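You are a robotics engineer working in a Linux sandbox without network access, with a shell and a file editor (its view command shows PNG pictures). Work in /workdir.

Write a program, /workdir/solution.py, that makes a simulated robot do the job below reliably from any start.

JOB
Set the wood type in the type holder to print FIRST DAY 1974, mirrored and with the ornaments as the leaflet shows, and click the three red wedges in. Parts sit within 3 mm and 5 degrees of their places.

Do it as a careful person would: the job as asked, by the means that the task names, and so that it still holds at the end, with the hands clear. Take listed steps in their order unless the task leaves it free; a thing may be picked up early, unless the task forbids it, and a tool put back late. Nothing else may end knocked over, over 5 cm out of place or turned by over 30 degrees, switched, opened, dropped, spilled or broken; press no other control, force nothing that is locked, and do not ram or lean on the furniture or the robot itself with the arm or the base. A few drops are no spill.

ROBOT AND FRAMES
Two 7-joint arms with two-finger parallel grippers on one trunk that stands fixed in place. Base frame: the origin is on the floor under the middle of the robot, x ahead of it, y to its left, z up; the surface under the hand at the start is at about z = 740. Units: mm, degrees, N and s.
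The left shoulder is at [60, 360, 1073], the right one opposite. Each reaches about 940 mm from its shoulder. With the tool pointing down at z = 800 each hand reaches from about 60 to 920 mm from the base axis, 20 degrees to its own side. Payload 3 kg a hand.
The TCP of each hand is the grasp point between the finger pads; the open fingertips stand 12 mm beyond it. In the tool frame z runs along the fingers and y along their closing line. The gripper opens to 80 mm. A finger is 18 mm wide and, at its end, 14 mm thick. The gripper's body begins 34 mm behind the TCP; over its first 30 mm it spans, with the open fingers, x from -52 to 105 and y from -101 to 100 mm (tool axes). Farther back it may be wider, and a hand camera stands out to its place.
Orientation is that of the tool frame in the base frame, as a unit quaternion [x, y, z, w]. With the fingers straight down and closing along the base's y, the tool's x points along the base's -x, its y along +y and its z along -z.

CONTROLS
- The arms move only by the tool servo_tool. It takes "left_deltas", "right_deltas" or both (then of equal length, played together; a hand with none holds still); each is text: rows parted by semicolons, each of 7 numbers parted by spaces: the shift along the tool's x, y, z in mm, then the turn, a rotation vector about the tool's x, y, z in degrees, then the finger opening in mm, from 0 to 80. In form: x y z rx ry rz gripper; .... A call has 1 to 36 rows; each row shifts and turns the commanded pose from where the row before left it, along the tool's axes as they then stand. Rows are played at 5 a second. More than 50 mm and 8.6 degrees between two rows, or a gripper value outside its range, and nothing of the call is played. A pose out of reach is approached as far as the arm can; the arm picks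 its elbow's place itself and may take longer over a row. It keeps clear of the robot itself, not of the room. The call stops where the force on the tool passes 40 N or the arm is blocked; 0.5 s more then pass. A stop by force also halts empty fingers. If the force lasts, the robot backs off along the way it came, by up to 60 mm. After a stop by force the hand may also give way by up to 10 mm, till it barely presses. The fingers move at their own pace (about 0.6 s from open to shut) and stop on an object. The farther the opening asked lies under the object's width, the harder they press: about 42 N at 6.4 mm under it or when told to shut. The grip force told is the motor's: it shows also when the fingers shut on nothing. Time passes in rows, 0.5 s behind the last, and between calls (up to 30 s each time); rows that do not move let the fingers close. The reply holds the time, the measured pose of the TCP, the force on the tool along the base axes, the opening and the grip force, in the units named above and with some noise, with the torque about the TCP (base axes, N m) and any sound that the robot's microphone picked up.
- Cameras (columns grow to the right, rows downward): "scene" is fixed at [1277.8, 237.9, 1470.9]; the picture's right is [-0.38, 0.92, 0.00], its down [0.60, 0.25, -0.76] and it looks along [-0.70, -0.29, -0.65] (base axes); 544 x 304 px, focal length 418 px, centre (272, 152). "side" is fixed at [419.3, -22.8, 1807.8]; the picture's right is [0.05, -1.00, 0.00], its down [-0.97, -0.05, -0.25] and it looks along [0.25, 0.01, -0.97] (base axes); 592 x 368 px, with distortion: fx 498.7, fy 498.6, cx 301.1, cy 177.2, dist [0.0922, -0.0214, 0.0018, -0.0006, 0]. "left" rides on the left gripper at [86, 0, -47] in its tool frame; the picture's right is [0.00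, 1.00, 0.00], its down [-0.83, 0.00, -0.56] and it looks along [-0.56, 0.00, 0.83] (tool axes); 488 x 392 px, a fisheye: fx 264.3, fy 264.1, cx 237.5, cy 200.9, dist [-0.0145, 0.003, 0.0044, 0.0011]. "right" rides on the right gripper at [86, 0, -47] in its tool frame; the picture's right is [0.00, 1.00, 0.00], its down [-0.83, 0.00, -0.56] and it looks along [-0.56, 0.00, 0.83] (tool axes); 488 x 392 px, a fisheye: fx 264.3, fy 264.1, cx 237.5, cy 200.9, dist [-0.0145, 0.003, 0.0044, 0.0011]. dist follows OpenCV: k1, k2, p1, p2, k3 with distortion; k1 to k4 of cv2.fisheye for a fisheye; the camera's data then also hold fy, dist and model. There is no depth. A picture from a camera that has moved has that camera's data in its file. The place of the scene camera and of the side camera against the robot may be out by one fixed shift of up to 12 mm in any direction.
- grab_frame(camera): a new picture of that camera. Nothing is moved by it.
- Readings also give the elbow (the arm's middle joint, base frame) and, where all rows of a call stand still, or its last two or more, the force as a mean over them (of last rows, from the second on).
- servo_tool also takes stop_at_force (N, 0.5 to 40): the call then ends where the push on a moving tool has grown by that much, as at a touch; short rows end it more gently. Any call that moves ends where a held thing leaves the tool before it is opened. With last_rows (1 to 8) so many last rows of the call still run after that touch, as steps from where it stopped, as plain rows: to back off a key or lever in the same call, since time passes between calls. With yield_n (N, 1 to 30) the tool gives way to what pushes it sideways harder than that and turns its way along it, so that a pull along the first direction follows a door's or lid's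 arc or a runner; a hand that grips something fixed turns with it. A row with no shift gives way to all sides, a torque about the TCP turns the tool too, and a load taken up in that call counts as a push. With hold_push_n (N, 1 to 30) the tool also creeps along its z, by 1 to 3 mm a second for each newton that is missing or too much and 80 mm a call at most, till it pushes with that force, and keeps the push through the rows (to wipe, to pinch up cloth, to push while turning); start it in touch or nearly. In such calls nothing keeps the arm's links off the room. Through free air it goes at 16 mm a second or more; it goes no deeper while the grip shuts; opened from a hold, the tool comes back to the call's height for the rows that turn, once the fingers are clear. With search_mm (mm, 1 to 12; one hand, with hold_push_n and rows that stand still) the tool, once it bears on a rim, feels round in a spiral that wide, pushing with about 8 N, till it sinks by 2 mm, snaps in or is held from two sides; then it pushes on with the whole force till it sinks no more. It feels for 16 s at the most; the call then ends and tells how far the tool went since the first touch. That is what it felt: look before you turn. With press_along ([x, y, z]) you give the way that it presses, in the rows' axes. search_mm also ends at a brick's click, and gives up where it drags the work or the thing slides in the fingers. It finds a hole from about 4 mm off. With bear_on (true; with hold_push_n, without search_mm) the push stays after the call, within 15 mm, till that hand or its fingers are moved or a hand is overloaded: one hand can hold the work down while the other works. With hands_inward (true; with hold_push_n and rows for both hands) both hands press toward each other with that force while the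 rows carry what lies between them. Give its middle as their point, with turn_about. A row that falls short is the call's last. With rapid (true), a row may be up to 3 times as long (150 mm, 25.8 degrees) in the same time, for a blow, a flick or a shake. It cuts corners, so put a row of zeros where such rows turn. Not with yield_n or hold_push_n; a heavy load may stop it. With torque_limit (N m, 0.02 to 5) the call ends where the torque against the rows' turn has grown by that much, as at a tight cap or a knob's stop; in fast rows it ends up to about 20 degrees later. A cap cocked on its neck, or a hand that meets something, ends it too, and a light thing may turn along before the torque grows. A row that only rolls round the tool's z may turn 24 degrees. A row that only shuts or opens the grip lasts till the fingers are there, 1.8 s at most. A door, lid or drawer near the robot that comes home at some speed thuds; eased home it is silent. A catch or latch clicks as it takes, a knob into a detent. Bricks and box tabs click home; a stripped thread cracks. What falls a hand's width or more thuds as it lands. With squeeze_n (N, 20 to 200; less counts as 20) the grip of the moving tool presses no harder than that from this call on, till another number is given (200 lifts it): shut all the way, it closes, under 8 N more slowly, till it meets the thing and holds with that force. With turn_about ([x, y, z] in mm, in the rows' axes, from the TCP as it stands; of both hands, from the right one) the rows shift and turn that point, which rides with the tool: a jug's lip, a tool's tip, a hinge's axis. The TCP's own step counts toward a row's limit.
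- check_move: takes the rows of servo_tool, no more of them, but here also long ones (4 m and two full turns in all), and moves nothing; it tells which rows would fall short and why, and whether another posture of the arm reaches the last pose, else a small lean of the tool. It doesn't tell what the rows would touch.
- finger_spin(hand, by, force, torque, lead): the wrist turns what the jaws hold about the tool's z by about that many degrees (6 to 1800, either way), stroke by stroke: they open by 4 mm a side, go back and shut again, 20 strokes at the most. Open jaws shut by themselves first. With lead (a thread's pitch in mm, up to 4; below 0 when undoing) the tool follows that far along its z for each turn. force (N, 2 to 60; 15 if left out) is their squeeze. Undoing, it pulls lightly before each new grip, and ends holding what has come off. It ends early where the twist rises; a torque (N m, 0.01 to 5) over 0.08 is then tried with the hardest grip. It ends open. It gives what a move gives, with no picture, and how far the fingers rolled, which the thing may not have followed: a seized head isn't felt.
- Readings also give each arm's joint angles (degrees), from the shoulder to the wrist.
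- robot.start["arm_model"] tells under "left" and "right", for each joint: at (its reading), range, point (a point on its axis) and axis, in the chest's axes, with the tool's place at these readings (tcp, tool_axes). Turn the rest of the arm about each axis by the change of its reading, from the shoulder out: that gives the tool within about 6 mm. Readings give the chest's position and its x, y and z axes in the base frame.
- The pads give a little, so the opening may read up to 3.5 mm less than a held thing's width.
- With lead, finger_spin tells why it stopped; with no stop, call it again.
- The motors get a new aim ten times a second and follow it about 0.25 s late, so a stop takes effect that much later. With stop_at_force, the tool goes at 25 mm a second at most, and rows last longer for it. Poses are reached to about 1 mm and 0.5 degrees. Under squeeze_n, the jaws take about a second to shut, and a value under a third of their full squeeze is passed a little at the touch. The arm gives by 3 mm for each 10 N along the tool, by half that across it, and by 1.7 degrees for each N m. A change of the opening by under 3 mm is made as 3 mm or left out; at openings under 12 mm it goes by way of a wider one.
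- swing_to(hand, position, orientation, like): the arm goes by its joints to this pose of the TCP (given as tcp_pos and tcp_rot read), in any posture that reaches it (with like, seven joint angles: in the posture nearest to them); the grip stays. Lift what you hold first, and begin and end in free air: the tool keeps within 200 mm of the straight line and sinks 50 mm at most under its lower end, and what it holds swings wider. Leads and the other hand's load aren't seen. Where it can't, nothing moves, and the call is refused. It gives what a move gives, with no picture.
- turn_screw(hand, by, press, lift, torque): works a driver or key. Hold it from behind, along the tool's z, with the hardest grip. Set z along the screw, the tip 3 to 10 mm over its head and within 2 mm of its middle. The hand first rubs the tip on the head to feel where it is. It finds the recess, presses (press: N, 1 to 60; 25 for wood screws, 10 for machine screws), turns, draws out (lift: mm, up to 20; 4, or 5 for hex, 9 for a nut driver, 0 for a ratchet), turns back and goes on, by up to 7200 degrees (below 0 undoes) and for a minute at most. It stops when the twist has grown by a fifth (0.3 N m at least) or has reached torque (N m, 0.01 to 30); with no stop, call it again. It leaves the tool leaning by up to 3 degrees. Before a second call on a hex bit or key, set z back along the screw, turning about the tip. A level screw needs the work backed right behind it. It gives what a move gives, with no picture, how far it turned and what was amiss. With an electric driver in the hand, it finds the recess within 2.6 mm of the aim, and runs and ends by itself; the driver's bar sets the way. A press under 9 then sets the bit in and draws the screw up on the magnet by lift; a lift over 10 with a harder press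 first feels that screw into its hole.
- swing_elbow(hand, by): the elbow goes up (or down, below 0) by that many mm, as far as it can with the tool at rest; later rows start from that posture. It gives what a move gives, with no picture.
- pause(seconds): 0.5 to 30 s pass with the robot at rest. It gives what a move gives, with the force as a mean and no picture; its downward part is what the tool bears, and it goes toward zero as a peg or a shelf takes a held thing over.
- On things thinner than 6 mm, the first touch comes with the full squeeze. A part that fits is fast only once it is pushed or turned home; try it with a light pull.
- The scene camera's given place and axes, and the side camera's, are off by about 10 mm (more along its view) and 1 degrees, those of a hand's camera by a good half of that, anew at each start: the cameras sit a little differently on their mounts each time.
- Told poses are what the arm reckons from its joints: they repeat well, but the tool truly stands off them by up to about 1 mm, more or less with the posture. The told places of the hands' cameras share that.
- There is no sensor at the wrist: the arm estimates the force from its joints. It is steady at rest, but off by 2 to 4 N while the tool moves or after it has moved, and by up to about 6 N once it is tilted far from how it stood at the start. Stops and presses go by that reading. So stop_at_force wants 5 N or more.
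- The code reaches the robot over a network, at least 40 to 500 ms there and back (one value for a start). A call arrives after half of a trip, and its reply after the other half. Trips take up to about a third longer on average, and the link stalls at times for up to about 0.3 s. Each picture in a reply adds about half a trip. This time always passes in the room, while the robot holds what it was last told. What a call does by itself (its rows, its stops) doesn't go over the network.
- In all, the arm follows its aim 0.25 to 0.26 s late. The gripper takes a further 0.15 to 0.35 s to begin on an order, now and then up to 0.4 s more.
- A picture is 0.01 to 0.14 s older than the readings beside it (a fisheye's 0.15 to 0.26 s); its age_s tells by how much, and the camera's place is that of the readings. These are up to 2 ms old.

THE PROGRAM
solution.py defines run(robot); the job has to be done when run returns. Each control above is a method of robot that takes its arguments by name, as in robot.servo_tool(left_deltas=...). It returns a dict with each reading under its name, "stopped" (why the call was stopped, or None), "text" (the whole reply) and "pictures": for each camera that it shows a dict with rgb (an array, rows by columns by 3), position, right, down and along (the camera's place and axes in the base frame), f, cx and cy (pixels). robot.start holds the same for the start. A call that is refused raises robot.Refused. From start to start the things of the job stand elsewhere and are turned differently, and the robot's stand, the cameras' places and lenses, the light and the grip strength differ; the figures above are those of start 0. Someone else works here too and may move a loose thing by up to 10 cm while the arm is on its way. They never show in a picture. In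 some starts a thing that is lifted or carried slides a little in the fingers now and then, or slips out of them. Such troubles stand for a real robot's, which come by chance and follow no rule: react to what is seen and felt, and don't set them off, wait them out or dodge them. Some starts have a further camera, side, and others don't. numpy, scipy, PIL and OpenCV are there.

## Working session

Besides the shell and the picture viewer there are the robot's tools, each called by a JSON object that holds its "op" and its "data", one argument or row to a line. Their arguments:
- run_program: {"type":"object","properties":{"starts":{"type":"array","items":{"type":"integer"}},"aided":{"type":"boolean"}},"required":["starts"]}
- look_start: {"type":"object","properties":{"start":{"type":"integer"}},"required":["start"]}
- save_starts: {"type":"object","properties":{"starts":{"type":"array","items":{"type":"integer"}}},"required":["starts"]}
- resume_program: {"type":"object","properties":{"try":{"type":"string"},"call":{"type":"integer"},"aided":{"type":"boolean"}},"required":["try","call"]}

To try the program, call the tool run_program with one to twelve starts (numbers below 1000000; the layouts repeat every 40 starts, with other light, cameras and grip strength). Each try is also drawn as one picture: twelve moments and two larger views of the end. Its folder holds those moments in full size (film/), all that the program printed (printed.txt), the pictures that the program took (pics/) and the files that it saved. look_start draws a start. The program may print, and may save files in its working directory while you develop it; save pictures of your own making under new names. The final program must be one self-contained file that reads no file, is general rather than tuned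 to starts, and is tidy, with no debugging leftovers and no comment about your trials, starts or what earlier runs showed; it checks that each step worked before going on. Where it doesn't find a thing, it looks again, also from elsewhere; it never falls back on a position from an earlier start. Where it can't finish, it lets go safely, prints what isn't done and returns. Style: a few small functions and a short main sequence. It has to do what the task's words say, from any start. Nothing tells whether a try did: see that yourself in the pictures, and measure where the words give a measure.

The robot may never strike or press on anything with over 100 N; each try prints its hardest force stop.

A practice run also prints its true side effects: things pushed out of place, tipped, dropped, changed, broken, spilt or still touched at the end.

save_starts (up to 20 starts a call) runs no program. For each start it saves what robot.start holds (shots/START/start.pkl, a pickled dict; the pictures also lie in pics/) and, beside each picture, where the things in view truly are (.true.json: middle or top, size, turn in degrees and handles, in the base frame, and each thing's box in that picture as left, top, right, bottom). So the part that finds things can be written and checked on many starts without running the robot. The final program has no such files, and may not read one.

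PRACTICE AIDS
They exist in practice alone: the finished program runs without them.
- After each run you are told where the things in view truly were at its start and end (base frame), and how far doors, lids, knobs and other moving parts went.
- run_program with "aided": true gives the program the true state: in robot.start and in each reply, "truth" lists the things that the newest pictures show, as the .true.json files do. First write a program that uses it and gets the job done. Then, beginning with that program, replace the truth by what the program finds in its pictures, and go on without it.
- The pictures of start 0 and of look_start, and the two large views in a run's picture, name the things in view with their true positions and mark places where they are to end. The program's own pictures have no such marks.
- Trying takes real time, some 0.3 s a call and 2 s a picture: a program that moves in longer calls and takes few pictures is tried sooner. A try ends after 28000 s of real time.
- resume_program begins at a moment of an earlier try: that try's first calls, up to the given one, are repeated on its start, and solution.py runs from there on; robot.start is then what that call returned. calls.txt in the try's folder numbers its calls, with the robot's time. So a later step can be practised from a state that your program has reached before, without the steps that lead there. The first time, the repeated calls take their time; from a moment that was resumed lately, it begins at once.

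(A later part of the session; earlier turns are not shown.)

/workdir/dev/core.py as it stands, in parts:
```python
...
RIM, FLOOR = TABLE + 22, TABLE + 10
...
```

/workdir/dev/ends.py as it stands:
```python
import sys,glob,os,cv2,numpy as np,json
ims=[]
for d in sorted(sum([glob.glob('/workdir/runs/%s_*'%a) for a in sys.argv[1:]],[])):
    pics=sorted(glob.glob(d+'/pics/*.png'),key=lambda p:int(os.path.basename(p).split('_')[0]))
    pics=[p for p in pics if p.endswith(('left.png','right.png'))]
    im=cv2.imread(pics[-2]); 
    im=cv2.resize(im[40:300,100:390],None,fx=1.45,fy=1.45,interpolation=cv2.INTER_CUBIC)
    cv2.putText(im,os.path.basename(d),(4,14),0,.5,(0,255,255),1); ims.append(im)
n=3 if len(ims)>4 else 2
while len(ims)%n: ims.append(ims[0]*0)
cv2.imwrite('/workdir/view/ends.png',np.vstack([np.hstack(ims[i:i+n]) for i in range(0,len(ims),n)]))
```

{"op": "run_program", "data": {
  "starts": [186,147,148,150]
}}

```text
start 186: the program ran to its end; ended at 871 s after 513 calls; force stops 0; side effects: none; picture: runs/041_start186/film.png
truly, at the start (base frame, mm): type holder middle [676.0, 112.0, 751.0], turned -88.0 degrees; letter f type middle [689.0, -103.0, 752.0], turned 105.0 degrees; letter i type middle [607.0, -72.0, 752.0], turned 15.0 degrees; letter r type middle [701.0, 278.0, 752.0], turned 128.0 degrees; letter s type middle [880.0, -194.0, 752.0], turned 158.0 degrees; letter t type middle [612.0, 294.0, 752.0], turned -104.0 degrees; letter d type middle [742.0, 268.0, 752.0], turned -86.0 degrees; letter a type middle [534.0, -186.0, 752.0], turned 47.0 degrees; letter y type middle [775.0, 328.0, 752.0], turned 122.0 degrees; post horn type middle [778.0, 57.0, 752.0], turned 27.0 degrees; star type middle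 [558.0, 392.0, 752.0], turned 20.0 degrees; figure one type middle [588.0, -110.0, 752.0], turned 134.0 degrees; figure nine type middle [492.0, 391.0, 752.0], turned -130.0 degrees; figure seven type middle [537.0, 142.0, 752.0], turned -107.0 degrees; figure four type middle [464.0, 181.0, 752.0], turned 56.0 degrees; star type middle [577.0, 176.0, 752.0], turned -64.0 degrees
truly, at the end (base frame, mm): type holder middle [676.0, 111.0, 751.0], turned -88.0 degrees; letter f type middle [712.0, 55.0, 762.0], turned -88.0 degrees; letter i type middle [711.0, 67.0, 762.0], turned 92.0 degrees; letter r type middle [711.0, 79.0, 762.0], turned -88.0 degrees; letter s type middle [711.0, 94.0, 762.0], turned 92.0 degrees; letter t type middle [710.0, 109.0, 762.0], turned -88.0 degrees; letter d type middle [678.0, 48.0, 762.0], turned -88.0 degrees; letter a type middle [678.0, 64.0, 762.0], turned -88.0 degrees; letter y type middle [677.0, 81.0, 762.0], turned -88.0 degrees; post horn type middle [677.0, 106.0, 762.0], turned -88.0 degrees; star type middle [645.0, 44.0, 762.0], turned -87.0 degrees; figure one type middle [645.0, 58.0, 762.0], turned -87.0 degrees; figure nine type middle [644.0, 70.0, 762.0], turned -87.0 degrees; figure seven type middle [643.0, 84.0, 762.0], turned -88.0 degrees; figure four type middle [642.0, 99.0, 762.0], turned -88.0 degrees; star type middle [642.0, 116.0, 762.0], turned -87.0 degrees
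While setting the S: the part's face can't be read from there.
The type is set and the three wedges have clicked in.

start 147: the program ran to its end; ended at 1012 s after 574 calls; force stops 0; side effects: none; picture: runs/041_start147/film.png
truly, at the start (base frame, mm): type holder middle [730.0, 140.0, 751.0], turned -88.0 degrees; letter f type middle [823.0, 103.0, 752.0], turned 58.0 degrees; letter i type middle [787.0, 298.0, 752.0], turned -79.0 degrees; letter r type middle [745.0, 478.0, 752.0], turned 128.0 degrees; letter s type middle [905.0, -226.0, 752.0], turned -103.0 degrees; letter t type middle [823.0, 195.0, 752.0], turned 39.0 degrees; letter d type middle [666.0, -39.0, 752.0], turned -117.0 degrees; letter a type middle [812.0, -131.0, 752.0], turned -116.0 degrees; letter y type middle [891.0, 409.0, 752.0], turned -110.0 degrees; post horn type middle [502.0, -39.0, 752.0], turned 2.0 degrees; star type middle [608.0, 224.0, 752.0], turned -76.0 degrees; figure one type middle [507.0, 63.0, 752.0], turned -140.0 degrees; figure nine type middle [439.0, 351.0, 752.0], turned -92.0 degrees; figure seven type middle [629.0, 87.0, 752.0], turned 16.0 degrees; figure four type middle [733.0, 338.0, 752.0], turned 173.0 degrees; star type middle [744.0, 262.0, 752.0], turned -137.0 degrees
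truly, at the end (base frame, mm): type holder middle [730.0, 140.0, 751.0], turned -88.0 degrees; letter f type middle [767.0, 83.0, 762.0], turned -88.0 degrees; letter i type middle [766.0, 95.0, 762.0], turned -88.0 degrees; letter r type middle [766.0, 107.0, 762.0], turned -88.0 degrees; letter s type middle [765.0, 122.0, 762.0], turned -88.0 degrees; letter t type middle [764.0, 137.0, 762.0], turned -88.0 degrees; letter d type middle [733.0, 76.0, 762.0], turned -87.0 degrees; letter a type middle [733.0, 93.0, 762.0], turned -87.0 degrees; letter y type middle [732.0, 110.0, 762.0], turned -87.0 degrees; post horn type middle [731.0, 134.0, 762.0], turned -87.0 degrees; star type middle [700.0, 72.0, 762.0], turned -87.0 degrees; figure one type middle [699.0, 86.0, 762.0], turned -87.0 degrees; figure nine type middle [699.0, 99.0, 762.0], turned -87.0 degrees; figure seven type middle [698.0, 113.0, 762.0], turned -87.0 degrees; figure four type middle [698.0, 128.0, 762.0], turned -88.0 degrees; star type middle [697.0, 144.0, 762.0], turned -88.0 degrees
The type is set and the three wedges have clicked in.

start 148: the program ran to its end; ended at 1062 s after 550 calls; force stops 0; side effects: none; picture: runs/041_start148/film.png
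truly, at the start (base frame, mm): type holder middle [575.0, 41.0, 751.0], turned -6.0 degrees; letter f type middle [600.0, -219.0, 752.0], turned -127.0 degrees; letter i type middle [524.0, 202.0, 752.0], turned -58.0 degrees; letter r type middle [619.0, 174.0, 752.0], turned 59.0 degrees; letter s type middle [794.0, -31.0, 752.0], turned 16.0 degrees; letter t type middle [790.0, 59.0, 752.0], turned 106.0 degrees; letter d type middle [617.0, -72.0, 752.0], turned 128.0 degrees; letter a type middle [715.0, 34.0, 752.0], turned -87.0 degrees; letter y type middle [746.0, 190.0, 752.0], turned 124.0 degrees; post horn type middle [692.0, -153.0, 752.0], turned 7.0 degrees; star type middle [669.0, 273.0, 752.0], turned -88.0 degrees; figure one type middle [566.0, 221.0, 752.0], turned 15.0 degrees; figure nine type middle [592.0, 332.0, 752.0], turned 76.0 degrees; figure seven type middle [805.0, 209.0, 752.0], turned -145.0 degrees; figure four type middle [929.0, 410.0, 752.0], turned 98.0 degrees; star type middle [693.0, 195.0, 752.0], turned -69.0 degrees
truly, at the end (base frame, mm): type holder middle [575.0, 41.0, 751.0], turned -6.0 degrees; letter f type middle [636.0, 68.0, 762.0], turned -6.0 degrees; letter i type middle [625.0, 70.0, 762.0], turned -6.0 degrees; letter r type middle [612.0, 71.0, 762.0], turned -6.0 degrees; letter s type middle [598.0, 73.0, 762.0], turned 174.0 degrees; letter t type middle [583.0, 74.0, 762.0], turned -6.0 degrees; letter d type middle [638.0, 35.0, 762.0], turned -6.0 degrees; letter a type middle [622.0, 36.0, 762.0], turned -6.0 degrees; letter y type middle [605.0, 38.0, 762.0], turned -6.0 degrees; post horn type middle [581.0, 40.0, 762.0], turned -6.0 degrees; star type middle [566.0, 9.0, 762.0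], turned -6.0 degrees; figure one type middle [624.0, 3.0, 762.0], turned -6.0 degrees; figure nine type middle [611.0, 4.0, 762.0], turned -6.0 degrees; figure seven type middle [597.0, 5.0, 762.0], turned -6.0 degrees; figure four type middle [582.0, 6.0, 762.0], turned -6.0 degrees; star type middle [638.0, 1.0, 762.0], turned -6.0 degrees
While setting the 7: the part's face can't be read from there.
The type is set and the three wedges have clicked in.

start 150: the program ran to its end; ended at 822 s after 469 calls; force stops 0; side effects: none; picture: runs/041_start150/film.png
truly, at the start (base frame, mm): type holder middle [669.0, 5.0, 751.0], turned -91.0 degrees; letter f type middle [773.0, -163.0, 752.0], turned 142.0 degrees; letter i type middle [626.0, -183.0, 752.0], turned -63.0 degrees; letter r type middle [819.0, 299.0, 752.0], turned 57.0 degrees; letter s type middle [718.0, -322.0, 752.0], turned 7.0 degrees; letter t type middle [650.0, -270.0, 752.0], turned -24.0 degrees; letter d type middle [661.0, -127.0, 752.0], turned -90.0 degrees; letter a type middle [723.0, -122.0, 752.0], turned 24.0 degrees; letter y type middle [760.0, 21.0, 752.0], turned 4.0 degrees; post horn type middle [583.0, 157.0, 752.0], turned -157.0 degrees; star type middle [548.0, 290.0, 752.0], turned -81.0 degrees; figure one type middle [605.0, -141.0, 752.0], turned 72.0 degrees; figure nine type middle [712.0, 231.0, 752.0], turned 173.0 degrees; figure seven type middle [563.0, 10.0, 752.0], turned -86.0 degrees; figure four type middle [520.0, 186.0, 752.0], turned 48.0 degrees; star type middle [700.0, 150.0, 752.0], turned -65.0 degrees
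truly, at the end (base frame, mm): type holder middle [669.0, 5.0, 751.0], turned -91.0 degrees; letter f type middle [702.0, -54.0, 762.0], turned -91.0 degrees; letter i type middle [701.0, -42.0, 762.0], turned -91.0 degrees; letter r type middle [702.0, -30.0, 762.0], turned -91.0 degrees; letter s type middle [702.0, -15.0, 762.0], turned 89.0 degrees; letter t type middle [703.0, 0.0, 762.0], turned -91.0 degrees; letter d type middle [667.0, -58.0, 762.0], turned -91.0 degrees; letter a type middle [668.0, -42.0, 762.0], turned -91.0 degrees; letter y type middle [668.0, -25.0, 762.0], turned -91.0 degrees; post horn type middle [669.0, 0.0, 762.0], turned -91.0 degrees; star type middle [634.0, -61.0, 762.0], turned -91.0 degrees; figure one type middle [635.0, -47.0, 762.0], turned -91.0 degrees; figure nine type middle [635.0, -34.0, 762.0], turned -90.0 degrees; figure seven type middle [635.0, -20.0, 762.0], turned -90.0 degrees; figure four type middle [635.0, -5.0, 762.0], turned -91.0 degrees; star type middle [635.0, 11.0, 762.0], turned -91.0 degrees
The type is set and the three wedges have clicked in.
```

```bash
cd /workdir/runs; cat > /workdir/dev/rep.sh <<'EOF'
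#!/bin/sh
cd /workdir/runs
for d in $1_*; do echo "== $d"; grep -h " seat " $d/debug.txt | sed 's/.*seat \([^ ]*\) \[ *\([^ ]*\) .*/\1:\2/' | tr '\n' ' '; echo
grep -h "slid to" $d/debug.txt | awk '{printf "%s/%s ",$4,$6}'; echo
grep -h "SETBACK\|RIM\|SHORT\|examined\|put down\|final\|DRAG\|UNTWIST\|DROP" $d/debug.txt | cut -c1-110 | head -${2:-25}; grep -c "heard: snap" $d/debug.txt; tail -1 $d/debug.txt | cut -c1-6; done; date
EOF
sh /workdir/dev/rep.sh 041
```

```text
== 041_start147
F:-1.08 I:0.63 R:-0.86 S:0.53 T:-0.73 D:-0.91 A:-0.83 Y:0.26 horn:-0.74 star:-0.78 1:0.48 9:1.02 7:1.08 4:-0.9 star:-0.44 waves:0.07 wedge:0.06 wedge:0.03 wedge:0.99 
0.40/0.34 0.92/-0.14 0.31/0.19 0.44/-0.11 -0.43/0.23 -0.23/-0.18 0.24/-0.61 0.05/0.30 -0.08/0.64 0.66/-0.70 -0.56/0.36 -0.06/0.54 0.37/-0.40 -0.40/-0.07 -0.41/-0.10 0.46/0.41 0.65/0.41 -0.03/1.09 0.03/-0.03 0.36/-0.09 
 213 put down [580.  20. 740.] tilt 0.00 tool tilt 10.00
 302 put down [580.  20. 740.] tilt 0.00 tool tilt 0.00
 363 examined S [ 904.67 -225.71  750.2 ] yaw 77.5 up 1.00 misfit 0.08
 383 put down [580.  20. 740.] tilt 0.00 tool tilt 23.00
 536 put down [580.  20. 740.] tilt 0.00 tool tilt 18.00
 829 put down [560.  80. 740.] tilt 0.00 tool tilt 0.00
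 912 put down [560.  80. 740.] tilt 0.00 tool tilt 0.00
1007 put down [560.  80. 740.] tilt 0.00 tool tilt 0.00
1135 final []
3
1137  
== 041_start148
F:-1.63 I:-1.19 R:-0.07 S:0.03 T:0.34 D:0.09 A:-1.37 Y:-0.98 horn:-0.92 star:-0.6 1:0.24 9:-0.28 7:-0.88 4:-0.7 star:0.3 waves:0.36 wedge:-0.28 wedge:0.36 wedge:-0.35 
-0.08/0.59 -0.03/-0.48 0.13/0.02 0.71/-0.24 0.24/-0.52 0.42/0.26 -0.09/0.66 0.28/-0.11 -0.07/-0.52 -0.07/-0.26 -0.46/0.26 -0.04/0.40 -0.19/-0.08 -0.13/-0.07 1.05/0.13 0.44/0.62 -0.23/-0.18 0.07/-0.27 0.21/-0.09 
 363 put down [520. -80. 740.] tilt 0.00 tool tilt 0.00
 654 examined 7 [804.49 208.77 750.2 ] yaw -144.6 up 1.00 misfit 0.09
 655 SETBACK the part's face can't be read from there
 677 put down [520. -80. 740.] tilt 0.00 tool tilt 23.00
 745 examined star [669.17 273.16 750.2 ] yaw 91.9 up 1.00 misfit 0.08
 769 examined 4 [928.37 410.06 750.2 ] yaw 97.8 up 1.00 misfit 0.10
 832 put down [520. -80. 740.] tilt 0.00 tool tilt 30.41
1055 put down [520. -80. 740.] tilt 0.00 tool tilt 0.00
1175 final []
3
1179  
== 041_start150
F:-1.17 I:-0.66 R:0.43 S:-1.37 T:-0.91 D:-0.74 A:-0.5 Y:-0.89 horn:-2.18 star:-1.21 1:-0.29 9:0.53 7:0.81 4:-0.41 star:-0.34 waves:0.14 wedge:-0.07 wedge:-0.26 wedge:-0.07 
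0.22/-0.12 0.19/0.01 -0.14/0.27 -0.60/0.19 0.36/0.68 -0.02/-0.20 -0.47/0.35 -0.10/-0.16 -0.50/-0.01 0.16/-0.16 -0.16/-0.01 -0.10/0.75 -0.20/0.48 0.20/-0.25 0.07/-0.09 0.23/0.04 -0.10/-0.37 0.19/0.26 
 548 put down [520. -60. 740.] tilt 0.00 tool tilt 0.00
 962 final []
3
 966  
== 041_start186
F:-0.91 I:-0.31 R:0.46 S:0.78 T:-0.85 D:-2.03 A:-1.58 Y:-0.64 horn:-0.64 star:-1.47 1:-0.6 9:0.43 7:0.77 4:-0.72 star:0.62 waves:0.84 wedge:0.32 wedge:0.11 wedge:-0.23 
-0.21/-0.18 -0.13/-0.31 0.38/-0.20 0.34/-0.29 -0.34/0.19 -0.45/-0.28 -0.32/-0.64 -0.03/0.27 0.20/0.12 -0.09/-0.42 0.78/-0.57 0.28/0.52 0.22/-0.18 -0.34/-0.78 0.90/0.53 0.02/0.59 0.08/0.17 -0.20/0.01 
 268 put down [540.  60. 740.] tilt 0.00 tool tilt 0.00
 331 examined S [ 879.66 -193.97  750.2 ] yaw 157.9 up 1.00 misfit 0.10
 331 SETBACK the part's face can't be read from there
 353 put down [540.  60. 740.] tilt 0.00 tool tilt 23.00
 500 put down [540.  60. 740.] tilt 0.00 tool tilt 0.00
 726 RIM 11.22
1020 final []
3
1024  
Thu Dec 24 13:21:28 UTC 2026
```

```bash
cd /workdir/dev; nproc; python ends.py 041
```

```text
2
```

View /workdir/view/ends.png

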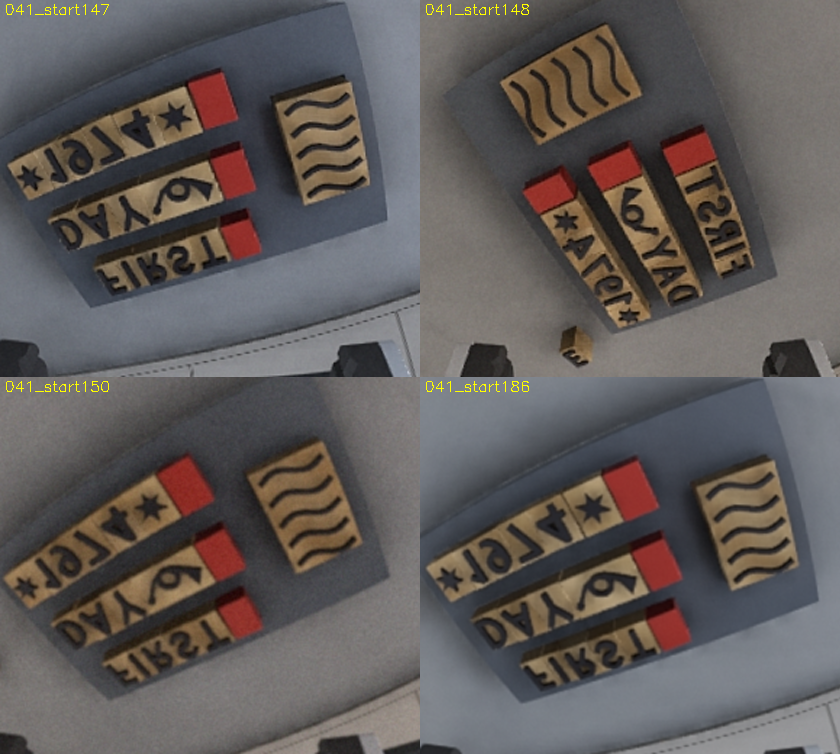

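{"op": "run_program", "data": {
  "starts": [151,154,155,157,158,184,161,162]
}}

```text
start 151: the program ran to its end; ended at 1017 s after 502 calls; force stops 0; side effects: none; picture: runs/042_start151/film.png
truly, at the start (base frame, mm): type holder middle [665.0, 101.0, 751.0], turned -93.0 degrees; letter f type middle [550.0, 95.0, 752.0], turned -77.0 degrees; letter i type middle [668.0, 316.0, 752.0], turned 178.0 degrees; letter r type middle [566.0, 258.0, 752.0], turned -43.0 degrees; letter s type middle [637.0, -182.0, 752.0], turned -93.0 degrees; letter t type middle [690.0, 255.0, 752.0], turned -17.0 degrees; letter d type middle [675.0, -134.0, 752.0], turned 127.0 degrees; letter a type middle [496.0, -275.0, 752.0], turned 70.0 degrees; letter y type middle [732.0, 243.0, 752.0], turned 100.0 degrees; post horn type middle [486.0, 97.0, 752.0], turned -93.0 degrees; star type middle [627.0, 364.0, 752.0], turned 151.0 degrees; figure one type middle [740.0, -114.0, 752.0], turned -11.0 degrees; figure nine type middle [715.0, 299.0, 752.0], turned -160.0 degrees; figure seven type middle [551.0, 185.0, 752.0], turned 97.0 degrees; figure four type middle [525.0, 226.0, 752.0], turned -90.0 degrees; star type middle [759.0, 146.0, 752.0], turned -70.0 degrees
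truly, at the end (base frame, mm): type holder middle [665.0, 101.0, 751.0], turned -93.0 degrees; letter f type middle [696.0, 42.0, 762.0], turned -93.0 degrees; letter i type middle [696.0, 53.0, 762.0], turned 87.0 degrees; letter r type middle [697.0, 65.0, 762.0], turned -93.0 degrees; letter s type middle [697.0, 80.0, 762.0], turned -93.0 degrees; letter t type middle [699.0, 95.0, 762.0], turned -93.0 degrees; letter d type middle [662.0, 38.0, 762.0], turned -93.0 degrees; letter a type middle [663.0, 54.0, 762.0], turned -93.0 degrees; letter y type middle [664.0, 71.0, 762.0], turned -93.0 degrees; post horn type middle [665.0, 96.0, 762.0], turned -93.0 degrees; star type middle [628.0, 37.0, 762.0], turned 86.0 degrees; figure one type middle [629.0, 51.0, 762.0], turned -93.0 degrees; figure nine type middle [630.0, 64.0, 762.0], turned -93.0 degrees; figure seven type middle [630.0, 78.0, 762.0], turned -93.0 degrees; figure four type middle [631.0, 93.0, 762.0], turned -93.0 degrees; star type middle [632.0, 109.0, 762.0], turned -93.0 degrees
The type is set and the three wedges have clicked in.

start 154: the program ran to its end; ended at 1228 s after 578 calls; force stops 0; side effects: none; picture: runs/042_start154/film.png
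truly, at the start (base frame, mm): type holder middle [694.0, 22.0, 751.0], turned -90.0 degrees; letter f type middle [719.0, 188.0, 752.0], turned 130.0 degrees; letter i type middle [806.0, 43.0, 752.0], turned 51.0 degrees; letter r type middle [528.0, 207.0, 752.0], turned 78.0 degrees; letter s type middle [623.0, -175.0, 752.0], turned 32.0 degrees; letter t type middle [509.0, -67.0, 752.0], turned -13.0 degrees; letter d type middle [521.0, -251.0, 752.0], turned -81.0 degrees; letter a type middle [643.0, -345.0, 752.0], turned 111.0 degrees; letter y type middle [619.0, 219.0, 752.0], turned 40.0 degrees; post horn type middle [714.0, -212.0, 752.0], turned -95.0 degrees; star type middle [499.0, 255.0, 752.0], turned -52.0 degrees; figure one type middle [771.0, -95.0, 752.0], turned 166.0 degrees; figure nine type middle [736.0, 327.0, 752.0], turned 46.0 degrees; figure seven type middle [758.0, 142.0, 752.0], turned -6.0 degrees; figure four type middle [786.0, 238.0, 752.0], turned -102.0 degrees; star type middle [550.0, 164.0, 752.0], turned -56.0 degrees
truly, at the end (base frame, mm): type holder middle [694.0, 22.0, 751.0], turned -90.0 degrees; letter f type middle [727.0, -35.0, 762.0], turned -90.0 degrees; letter i type middle [727.0, -24.0, 762.0], turned 90.0 degrees; letter r type middle [727.0, -11.0, 762.0], turned -90.0 degrees; letter s type middle [727.0, 3.0, 762.0], turned 90.0 degrees; letter t type middle [727.0, 18.0, 762.0], turned -90.0 degrees; letter d type middle [693.0, -41.0, 762.0], turned -90.0 degrees; letter a type middle [693.0, -25.0, 762.0], turned -90.0 degrees; letter y type middle [694.0, -8.0, 762.0], turned -90.0 degrees; post horn type middle [694.0, 17.0, 762.0], turned -90.0 degrees; star type middle [660.0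, 28.0, 762.0], turned -90.0 degrees; figure one type middle [660.0, -30.0, 762.0], turned -90.0 degrees; figure nine type middle [660.0, -17.0, 762.0], turned -90.0 degrees; figure seven type middle [660.0, -3.0, 762.0], turned -90.0 degrees; figure four type middle [660.0, 12.0, 762.0], turned -90.0 degrees; star type middle [660.0, -44.0, 762.0], turned -90.0 degrees
While setting the F: the F has slipped out of the fingers.
While setting the T: the T has slipped out of the fingers.
While setting the horn: the horn has slipped out of the fingers.
The type is set and the three wedges have clicked in.

start 155: the program ran to its end; ended at 950 s after 544 calls; force stops 0; side effects: none; picture: runs/042_start155/film.png
truly, at the start (base frame, mm): type holder middle [659.0, -10.0, 751.0], turned -90.0 degrees; letter f type middle [462.0, -11.0, 752.0], turned -148.0 degrees; letter i type middle [506.0, -4.0, 752.0], turned 159.0 degrees; letter r type middle [472.0, 302.0, 752.0], turned -83.0 degrees; letter s type middle [635.0, -312.0, 752.0], turned -152.0 degrees; letter t type middle [593.0, -176.0, 752.0], turned -8.0 degrees; letter d type middle [529.0, 43.0, 752.0], turned 37.0 degrees; letter a type middle [548.0, -238.0, 752.0], turned 162.0 degrees; letter y type middle [723.0, 197.0, 752.0], turned -47.0 degrees; post horn type middle [643.0, -264.0, 752.0], turned -162.0 degrees; star type middle [627.0, 218.0, 752.0], turned 86.0 degrees; figure one type middle [614.0, -137.0, 752.0], turned -75.0 degrees; figure nine type middle [714.0, 366.0, 752.0], turned -85.0 degrees; figure seven type middle [772.0, 27.0, 752.0], turned -150.0 degrees; figure four type middle [762.0, 303.0, 752.0], turned 142.0 degrees; star type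 middle [653.0, 180.0, 752.0], turned 11.0 degrees
truly, at the end (base frame, mm): type holder middle [659.0, -10.0, 751.0], turned -90.0 degrees; letter f type middle [693.0, -68.0, 762.0], turned -90.0 degrees; letter i type middle [692.0, -56.0, 762.0], turned 90.0 degrees; letter r type middle [692.0, -44.0, 762.0], turned -90.0 degrees; letter s type middle [692.0, -29.0, 762.0], turned -90.0 degrees; letter t type middle [692.0, -14.0, 762.0], turned -90.0 degrees; letter d type middle [659.0, -74.0, 762.0], turned -90.0 degrees; letter a type middle [659.0, -57.0, 762.0], turned -90.0 degrees; letter y type middle [659.0, -40.0, 762.0], turned -90.0 degrees; post horn type middle [659.0, -16.0, 762.0], turned -90.0 degrees; star type middle [626.0, -4.0, 762.0], turned 90.0 degrees; figure one type middle [625.0, -63.0, 762.0], turned -90.0 degrees; figure nine type middle [625.0, -50.0, 762.0], turned -90.0 degrees; figure seven type middle [625.0, -35.0, 762.0], turned -90.0 degrees; figure four type middle [626.0, -20.0, 762.0], turned -90.0 degrees; star type middle [625.0, -76.0, 762.0], turned -90.0 degrees
While setting the S: the S isn't as it was seen before.
The type is set and the three wedges have clicked in.

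start 157: the program ran to its end; ended at 1196 s after 605 calls; force stops 0; side effects: none; picture: runs/042_start157/film.png
truly, at the start (base frame, mm): type holder middle [725.0, 140.0, 751.0], turned -90.0 degrees; letter f type middle [586.0, 244.0, 752.0], turned 116.0 degrees; letter i type middle [600.0, 135.0, 752.0], turned 71.0 degrees; letter r type middle [523.0, 263.0, 752.0], turned -33.0 degrees; letter s type middle [818.0, 224.0, 752.0], turned 134.0 degrees; letter t type middle [549.0, 15.0, 752.0], turned -77.0 degrees; letter d type middle [599.0, -39.0, 752.0], turned -41.0 degrees; letter a type middle [660.0, -172.0, 752.0], turned 177.0 degrees; letter y type middle [841.0, 118.0, 752.0], turned -77.0 degrees; post horn type middle [618.0, 188.0, 752.0], turned -25.0 degrees; star type middle [788.0, 388.0, 752.0], turned -22.0 degrees; figure one type middle [612.0, 91.0, 752.0], turned -116.0 degrees; figure nine type middle [636.0, 425.0, 752.0], turned 59.0 degrees; figure seven type middle [835.0, 76.0, 752.0], turned 129.0 degrees; figure four type middle [852.0, 274.0, 752.0], turned 105.0 degrees; star type middle [709.0, 286.0, 752.0], turned -72.0 degrees
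truly, at the end (base frame, mm): type holder middle [725.0, 140.0, 751.0], turned -90.0 degrees; letter f type middle [759.0, 82.0, 762.0], turned -90.0 degrees; letter i type middle [758.0, 94.0, 762.0], turned 90.0 degrees; letter r type middle [759.0, 106.0, 762.0], turned -90.0 degrees; letter s type middle [758.0, 122.0, 762.0], turned 90.0 degrees; letter t type middle [758.0, 137.0, 762.0], turned -90.0 degrees; letter d type middle [724.0, 77.0, 762.0], turned -90.0 degrees; letter a type middle [725.0, 93.0, 762.0], turned -90.0 degrees; letter y type middle [725.0, 110.0, 762.0], turned -90.0 degrees; post horn type middle [725.0, 135.0, 762.0], turned -90.0 degrees; star type middle [691.0, 146.0, 762.0], turned -90.0 degrees; figure one type middle [692.0, 88.0, 762.0], turned -90.0 degrees; figure nine type middle [691.0, 101.0, 762.0], turned -90.0 degrees; figure seven type middle [691.0, 115.0, 762.0], turned -90.0 degrees; figure four type middle [692.0, 130.0, 762.0], turned -90.0 degrees; star type middle [692.0, 74.0, 762.0], turned -90.0 degrees
While setting the wedge: the part doesn't go into its pocket.
While setting the wedge: the part doesn't go into its pocket.
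The type is set and the three wedges have clicked in.

start 158: the program ran to its end; ended at 885 s after 511 calls; force stops 0; side effects: none; picture: runs/042_start158/film.png
truly, at the start (base frame, mm): type holder middle [675.0, 12.0, 751.0], turned -80.0 degrees; letter f type middle [780.0, -320.0, 752.0], turned -82.0 degrees; letter i type middle [563.0, 137.0, 752.0], turned -109.0 degrees; letter r type middle [612.0, 376.0, 752.0], turned 22.0 degrees; letter s type middle [787.0, 51.0, 752.0], turned -64.0 degrees; letter t type middle [543.0, -14.0, 752.0], turned -155.0 degrees; letter d type middle [570.0, 179.0, 752.0], turned -153.0 degrees; letter a type middle [826.0, -227.0, 752.0], turned -86.0 degrees; letter y type middle [479.0, 111.0, 752.0], turned -141.0 degrees; post horn type middle [502.0, -133.0, 752.0], turned -129.0 degrees; star type middle [571.0, 361.0, 752.0], turned -53.0 degrees; figure one type middle [564.0, -212.0, 752.0], turned 4.0 degrees; figure nine type middle [759.0, 339.0, 752.0], turned 63.0 degrees; figure seven type middle [781.0, 167.0, 752.0], turned -47.0 degrees; figure four type middle [747.0, 404.0, 752.0], turned 167.0 degrees; star type middle [625.0, 189.0, 752.0], turned -112.0 degrees
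truly, at the end (base frame, mm): type holder middle [675.0, 12.0, 751.0], turned -81.0 degrees; letter f type middle [718.0, -39.0, 762.0], turned -81.0 degrees; letter i type middle [715.0, -28.0, 762.0], turned -81.0 degrees; letter r type middle [713.0, -16.0, 762.0], turned -81.0 degrees; letter s type middle [711.0, -1.0, 762.0], turned -80.0 degrees; letter t type middle [708.0, 14.0, 762.0], turned -80.0 degrees; letter d type middle [685.0, -51.0, 762.0], turned -81.0 degrees; letter a type middle [682.0, -34.0, 762.0], turned -81.0 degrees; letter y type middle [680.0, -18.0, 762.0], turned -81.0 degrees; post horn type middle [676.0, 7.0, 762.0], turned -81.0 degrees; star type middle [652.0, -59.0, 762.0], turned -81.0 degrees; figure one type middle [650.0, -45.0, 762.0], turned -81.0 degrees; figure nine type middle [648.0, -33.0, 762.0], turned -81.0 degrees; figure seven type middle [646.0, -19.0, 762.0], turned -81.0 degrees; figure four type middle [643.0, -4.0, 762.0], turned -81.0 degrees; star type middle [640.0, 12.0, 762.0], turned -81.0 degrees
The type is set and the three wedges have clicked in.

start 184: the program ran to its end; ended at 945 s after 507 calls; force stops 0; side effects: none; picture: runs/042_start184/film.png
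truly, at the start (base frame, mm): type holder middle [675.0, 140.0, 751.0], turned -90.0 degrees; letter f type middle [791.0, 175.0, 752.0], turned -64.0 degrees; letter i type middle [712.0, 304.0, 752.0], turned 19.0 degrees; letter r type middle [618.0, 379.0, 752.0], turned 25.0 degrees; letter s type middle [803.0, 88.0, 752.0], turned -56.0 degrees; letter t type middle [670.0, 283.0, 752.0], turned -54.0 degrees; letter d type middle [566.0, 132.0, 752.0], turned -153.0 degrees; letter a type middle [491.0, 24.0, 752.0], turned 118.0 degrees; letter y type middle [776.0, 355.0, 752.0], turned 134.0 degrees; post horn type middle [657.0, -80.0, 752.0], turned 151.0 degrees; star type middle [628.0, 292.0, 752.0], turned -89.0 degrees; figure one type middle [550.0, -83.0, 752.0], turned 117.0 degrees; figure nine type middle [684.0, 474.0, 752.0], turned -124.0 degrees; figure seven type middle [775.0, 458.0, 752.0], turned -87.0 degrees; figure four type middle [796.0, 297.0, 752.0], turned 43.0 degrees; star type middle [569.0, 233.0, 752.0], turned -179.0 degrees
truly, at the end (base frame, mm): type holder middle [675.0, 140.0, 751.0], turned -90.0 degrees; letter f type middle [709.0, 82.0, 762.0], turned -90.0 degrees; letter i type middle [708.0, 93.0, 762.0], turned -90.0 degrees; letter r type middle [709.0, 106.0, 762.0], turned -90.0 degrees; letter s type middle [709.0, 121.0, 762.0], turned 90.0 degrees; letter t type middle [709.0, 136.0, 762.0], turned -91.0 degrees; letter d type middle [675.0, 76.0, 762.0], turned -90.0 degrees; letter a type middle [675.0, 93.0, 762.0], turned -90.0 degrees; letter y type middle [675.0, 110.0, 762.0], turned -90.0 degrees; post horn type middle [675.0, 134.0, 762.0], turned -90.0 degrees; star type middle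 [641.0, 73.0, 762.0], turned -90.0 degrees; figure one type middle [642.0, 87.0, 762.0], turned -90.0 degrees; figure nine type middle [642.0, 100.0, 762.0], turned -90.0 degrees; figure seven type middle [641.0, 114.0, 762.0], turned -90.0 degrees; figure four type middle [642.0, 130.0, 762.0], turned -90.0 degrees; star type middle [642.0, 146.0, 762.0], turned 90.0 degrees
The type is set and the three wedges have clicked in.

start 161: the program ran to its end; ended at 921 s after 514 calls; force stops 0; side effects: none; picture: runs/042_start161/film.png
truly, at the start (base frame, mm): type holder middle [700.0, 197.0, 751.0], turned -87.0 degrees; letter f type middle [755.0, -168.0, 752.0], turned -43.0 degrees; letter i type middle [773.0, 57.0, 752.0], turned 146.0 degrees; letter r type middle [654.0, 423.0, 752.0], turned 159.0 degrees; letter s type middle [625.0, 17.0, 752.0], turned -169.0 degrees; letter t type middle [807.0, 351.0, 752.0], turned 87.0 degrees; letter d type middle [571.0, 251.0, 752.0], turned 134.0 degrees; letter a type middle [608.0, 231.0, 752.0], turned -174.0 degrees; letter y type middle [734.0, 400.0, 752.0], turned -154.0 degrees; post horn type middle [505.0, 155.0, 752.0], turned 30.0 degrees; star type middle [576.0, 420.0, 752.0], turned -87.0 degrees; figure one type middle [587.0, 36.0, 752.0], turned 140.0 degrees; figure nine type middle [764.0, 538.0, 752.0], turned -38.0 degrees; figure seven type middle [768.0, 350.0, 752.0], turned -56.0 degrees; figure four type middle [513.0, 273.0, 752.0], turned 65.0 degrees; star type middle [564.0, 299.0, 752.0], turned 96.0 degrees
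truly, at the end (base frame, mm): type holder middle [700.0, 197.0, 751.0], turned -87.0 degrees; letter f type middle [737.0, 141.0, 762.0], turned -87.0 degrees; letter i type middle [736.0, 152.0, 762.0], turned 93.0 degrees; letter r type middle [736.0, 164.0, 762.0], turned -87.0 degrees; letter s type middle [735.0, 179.0, 762.0], turned 93.0 degrees; letter t type middle [733.0, 195.0, 762.0], turned -87.0 degrees; letter d type middle [704.0, 133.0, 762.0], turned -87.0 degrees; letter a type middle [702.0, 150.0, 762.0], turned -87.0 degrees; letter y type middle [702.0, 166.0, 762.0], turned -87.0 degrees; post horn type middle [701.0, 191.0, 762.0], turned -87.0 degrees; star type middle [670.0, 128.0, 762.0], turned -87.0 degrees; figure one type middle [670.0, 142.0, 762.0], turned -87.0 degrees; figure nine type middle [669.0, 155.0, 762.0], turned -87.0 degrees; figure seven type middle [668.0, 169.0, 762.0], turned -86.0 degrees; figure four type middle [667.0, 185.0, 762.0], turned -87.0 degrees; star type middle [666.0, 201.0, 762.0], turned 93.0 degrees
While setting the 4: the 4 has slipped out of the fingers.
The type is set and the three wedges have clicked in.

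start 162: the program ran to its end; ended at 1034 s after 501 calls; force stops 0; side effects: none; picture: runs/042_start162/film.png
truly, at the start (base frame, mm): type holder middle [708.0, 35.0, 751.0], turned 176.0 degrees; letter f type middle [699.0, 144.0, 752.0], turned 157.0 degrees; letter i type middle [762.0, -116.0, 752.0], turned -67.0 degrees; letter r type middle [833.0, 358.0, 752.0], turned 29.0 degrees; letter s type middle [506.0, 73.0, 752.0], turned 106.0 degrees; letter t type middle [523.0, 135.0, 752.0], turned 1.0 degrees; letter d type middle [747.0, -260.0, 752.0], turned 105.0 degrees; letter a type middle [778.0, 172.0, 752.0], turned -144.0 degrees; letter y type middle [898.0, 292.0, 752.0], turned 46.0 degrees; post horn type middle [736.0, -177.0, 752.0], turned 45.0 degrees; star type middle [633.0, 376.0, 752.0], turned -47.0 degrees; figure one type middle [623.0, -146.0, 752.0], turned 47.0 degrees; figure nine type middle [526.0, 337.0, 752.0], turned -130.0 degrees; figure seven type middle [584.0, -120.0, 752.0], turned 154.0 degrees; figure four type middle [738.0, 318.0, 752.0], turned 87.0 degrees; star type middle [697.0, 225.0, 752.0], turned 30.0 degrees
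truly, at the end (base frame, mm): type holder middle [708.0, 35.0, 751.0], turned 176.0 degrees; letter f type middle [647.0, 6.0, 762.0], turned 176.0 degrees; letter i type middle [659.0, 5.0, 762.0], turned 175.0 degrees; letter r type middle [671.0, 4.0, 762.0], turned 175.0 degrees; letter s type middle [686.0, 3.0, 762.0], turned 175.0 degrees; letter t type middle [701.0, 2.0, 762.0], turned 175.0 degrees; letter d type middle [645.0, 39.0, 762.0], turned 176.0 degrees; letter a type middle [661.0, 39.0, 762.0], turned 176.0 degrees; letter y type middle [678.0, 37.0, 762.0], turned 176.0 degrees; post horn type middle [703.0, 35.0, 762.0], turned 176.0 degrees; star type middle [716.0, 68.0, 762.0], turned -4.0 degrees; figure one type middle [658.0, 73.0, 762.0], turned 176.0 degrees; figure nine type middle [670.0, 71.0, 762.0], turned 176.0 degrees; figure seven type middle [685.0, 70.0, 762.0], turned 175.0 degrees; figure four type middle [700.0, 69.0, 762.0], turned 176.0 degrees; star type middle [644.0, 73.0, 762.0], turned -4.0 degrees
While setting the T: the T isn't as it was seen before.
While setting the Y: the part's face can't be read from there.
The type is set and the three wedges have clicked in.
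```

```bash
sh /workdir/dev/rep.sh 042 | grep -v "^[-0-9.]*/[-0-9.]* \|tilt 0.00 tool"; cd /workdir/dev; python ends.py 042
```

```text
== 042_start151
F:-1.11 I:-0.16 R:0.24 S:0.6 T:-1.02 D:-1.58 A:-0.9 Y:-1.09 horn:-0.76 star:-1.59 1:-0.56 9:-1.3 7:-0.38 4:-0.7 star:-0.38 waves:0.96 wedge:0.12 wedge:-0.04 wedge:0.28 
 571 RIM 11.28
 727 RIM 11.50
1190 final []
3
1193  
== 042_start154
F:-2.57 I:-1.26 R:-0.07 S:0.59 T:0.07 D:-1.1 A:-1.92 Y:-1.19 horn:-1.03 star:-0.37 1:0.21 9:0.79 7:0.12 4:-1.09 star:-1.17 waves:0.05 wedge:-0.25 wedge:-0.02 wedge:0.73 
 281 SETBACK the F has slipped out of the fingers
 312 examined F [529.77  28.27 750.2 ] yaw -143.8 up 1.00 misfit 0.10
 437 UNTWIST [0.3, -37.3, -28.5, 164.5, -22.1, 51.4, -8.7]
 523 SETBACK the T has slipped out of the fingers
 557 examined T [584.66 -53.67 750.2 ] yaw -42.3 up 1.00 misfit 0.10
 742 SETBACK the horn has slipped out of the fingers
 796 examined horn [694.38  55.98 772.2 ] yaw -89.7 up 1.00 misfit 0.12
1415 final []
3
1419  
== 042_start155
F:-2.14 I:-0.03 R:0.02 S:-1.61 T:-1.7 D:-0.85 A:-2.11 Y:-1.31 horn:-0.35 star:-1.99 1:-0.57 9:0.24 7:-0.12 4:-0.56 star:2.07 star:0.1 waves:0.7 wedge:-0.18 wedge:-0.1 wedge:0.24 
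 305 SETBACK the S isn't as it was seen before
 332 examined S [ 583.67 -278.81  750.2 ] yaw 28.0 up 1.00 misfit 0.10
 387 RIM 10.47
 459 RIM 11.80
 839 examined star [624.66   7.33 760.3 ] yaw -91.6 up 0.00 misfit 0.28
1162 final []
3
1165  
== 042_start157
F:-1.5 I:0.15 R:0.51 S:-0.12 T:-0.73 D:-1.43 A:-0.66 Y:-0.94 horn:-0.56 star:-1.91 1:-0.33 9:0.08 7:-0.48 4:-1.4 star:-0.15 waves:-0.4 wedge:0.24 wedge:0.23 wedge:0.19 
 608 RIM 11.07
 659 examined 1 [692.61  92.43 760.2 ] yaw 88.1 up 1.00 misfit 0.28
 726 examined 1 [691.84  92.49 760.2 ] yaw 88.7 up 1.00 misfit 0.26
 794 examined 1 [691.92  92.54 760.2 ] yaw 88.0 up 1.00 misfit 0.26
 856 examined 1 [691.69  92.61 760.2 ] yaw 89.3 up 1.00 misfit 0.27
 916 examined 1 [691.92  92.69 760.2 ] yaw 89.1 up 1.00 misfit 0.26
 977 examined 1 [691.22  89.92 760.2 ] yaw -90.1 up 1.00 misfit 0.14
1105 RIM 11.37
1370 SETBACK the part doesn't go into its pocket
1385 SETBACK the part doesn't go into its pocket
1505 final []
3
1508  
== 042_start158
F:-1.28 I:0.15 R:-0.67 S:0.41 T:-0.89 D:-0.94 A:-0.38 Y:-0.97 horn:-1.24 star:-1.67 1:-0.55 9:0.6 7:0.57 4:0.7 star:-0.73 waves:-0.36 wedge:-0.33 wedge:0.32 wedge:0.93 
 637 RIM 11.72
1098 final []
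3
1101  
== 042_start161
F:-1.09 I:-0.55 R:0.09 S:0.25 T:-0.13 D:-1.02 A:-0.7 Y:0.23 horn:-1.26 star:-1.22 1:0.39 9:0.88 7:0.82 4:-0.89 star:-1.02 waves:-0.35 wedge:-0.04 wedge:0.28 wedge:-0.06 
 735 RIM 10.07
 789 SETBACK the 4 has slipped out of the fingers
 819 examined 4 [612.07 190.06 750.2 ] yaw -29.9 up 1.00 misfit 0.09
1132 final []
3
1135  
== 042_start162
F:-2.93 I:-1.35 R:0.67 S:-0.46 T:-0.49 D:-1.17 A:-1.51 Y:-0.65 horn:-1.16 star:-1.19 1:0.44 9:0. 7:0.68 4:-0.78 star:-1.79 waves:0.28 wedge:-0.11 wedge:0.19 wedge:-0.31 
 350 examined R [833.7  358.17 750.2 ] yaw 29.5 up 1.00 misfit 0.10
 427 SETBACK the T isn't as it was seen before
 458 examined T [583.2  200.05 750.2 ] yaw -5.9 up 1.00 misfit 0.08
 592 examined Y [897.36 292.18 750.2 ] yaw 45.2 up 1.00 misfit 0.09
 592 SETBACK the part's face can't be read from there
1199 final []
3
1202  
== 042_start184
F:-0.91 I:0.78 R:0.62 S:0.91 T:-0.1 D:-0.67 A:-1.46 Y:-0.6 horn:-0.94 star:-1.86 1:0.41 9:0.75 7:0.94 4:-1.31 star:-0.16 waves:-0.17 wedge:0.21 wedge:0.11 wedge:0.75 
 919 RIM 11.06
1184 final []
3
1186  
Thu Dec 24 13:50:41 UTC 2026
```

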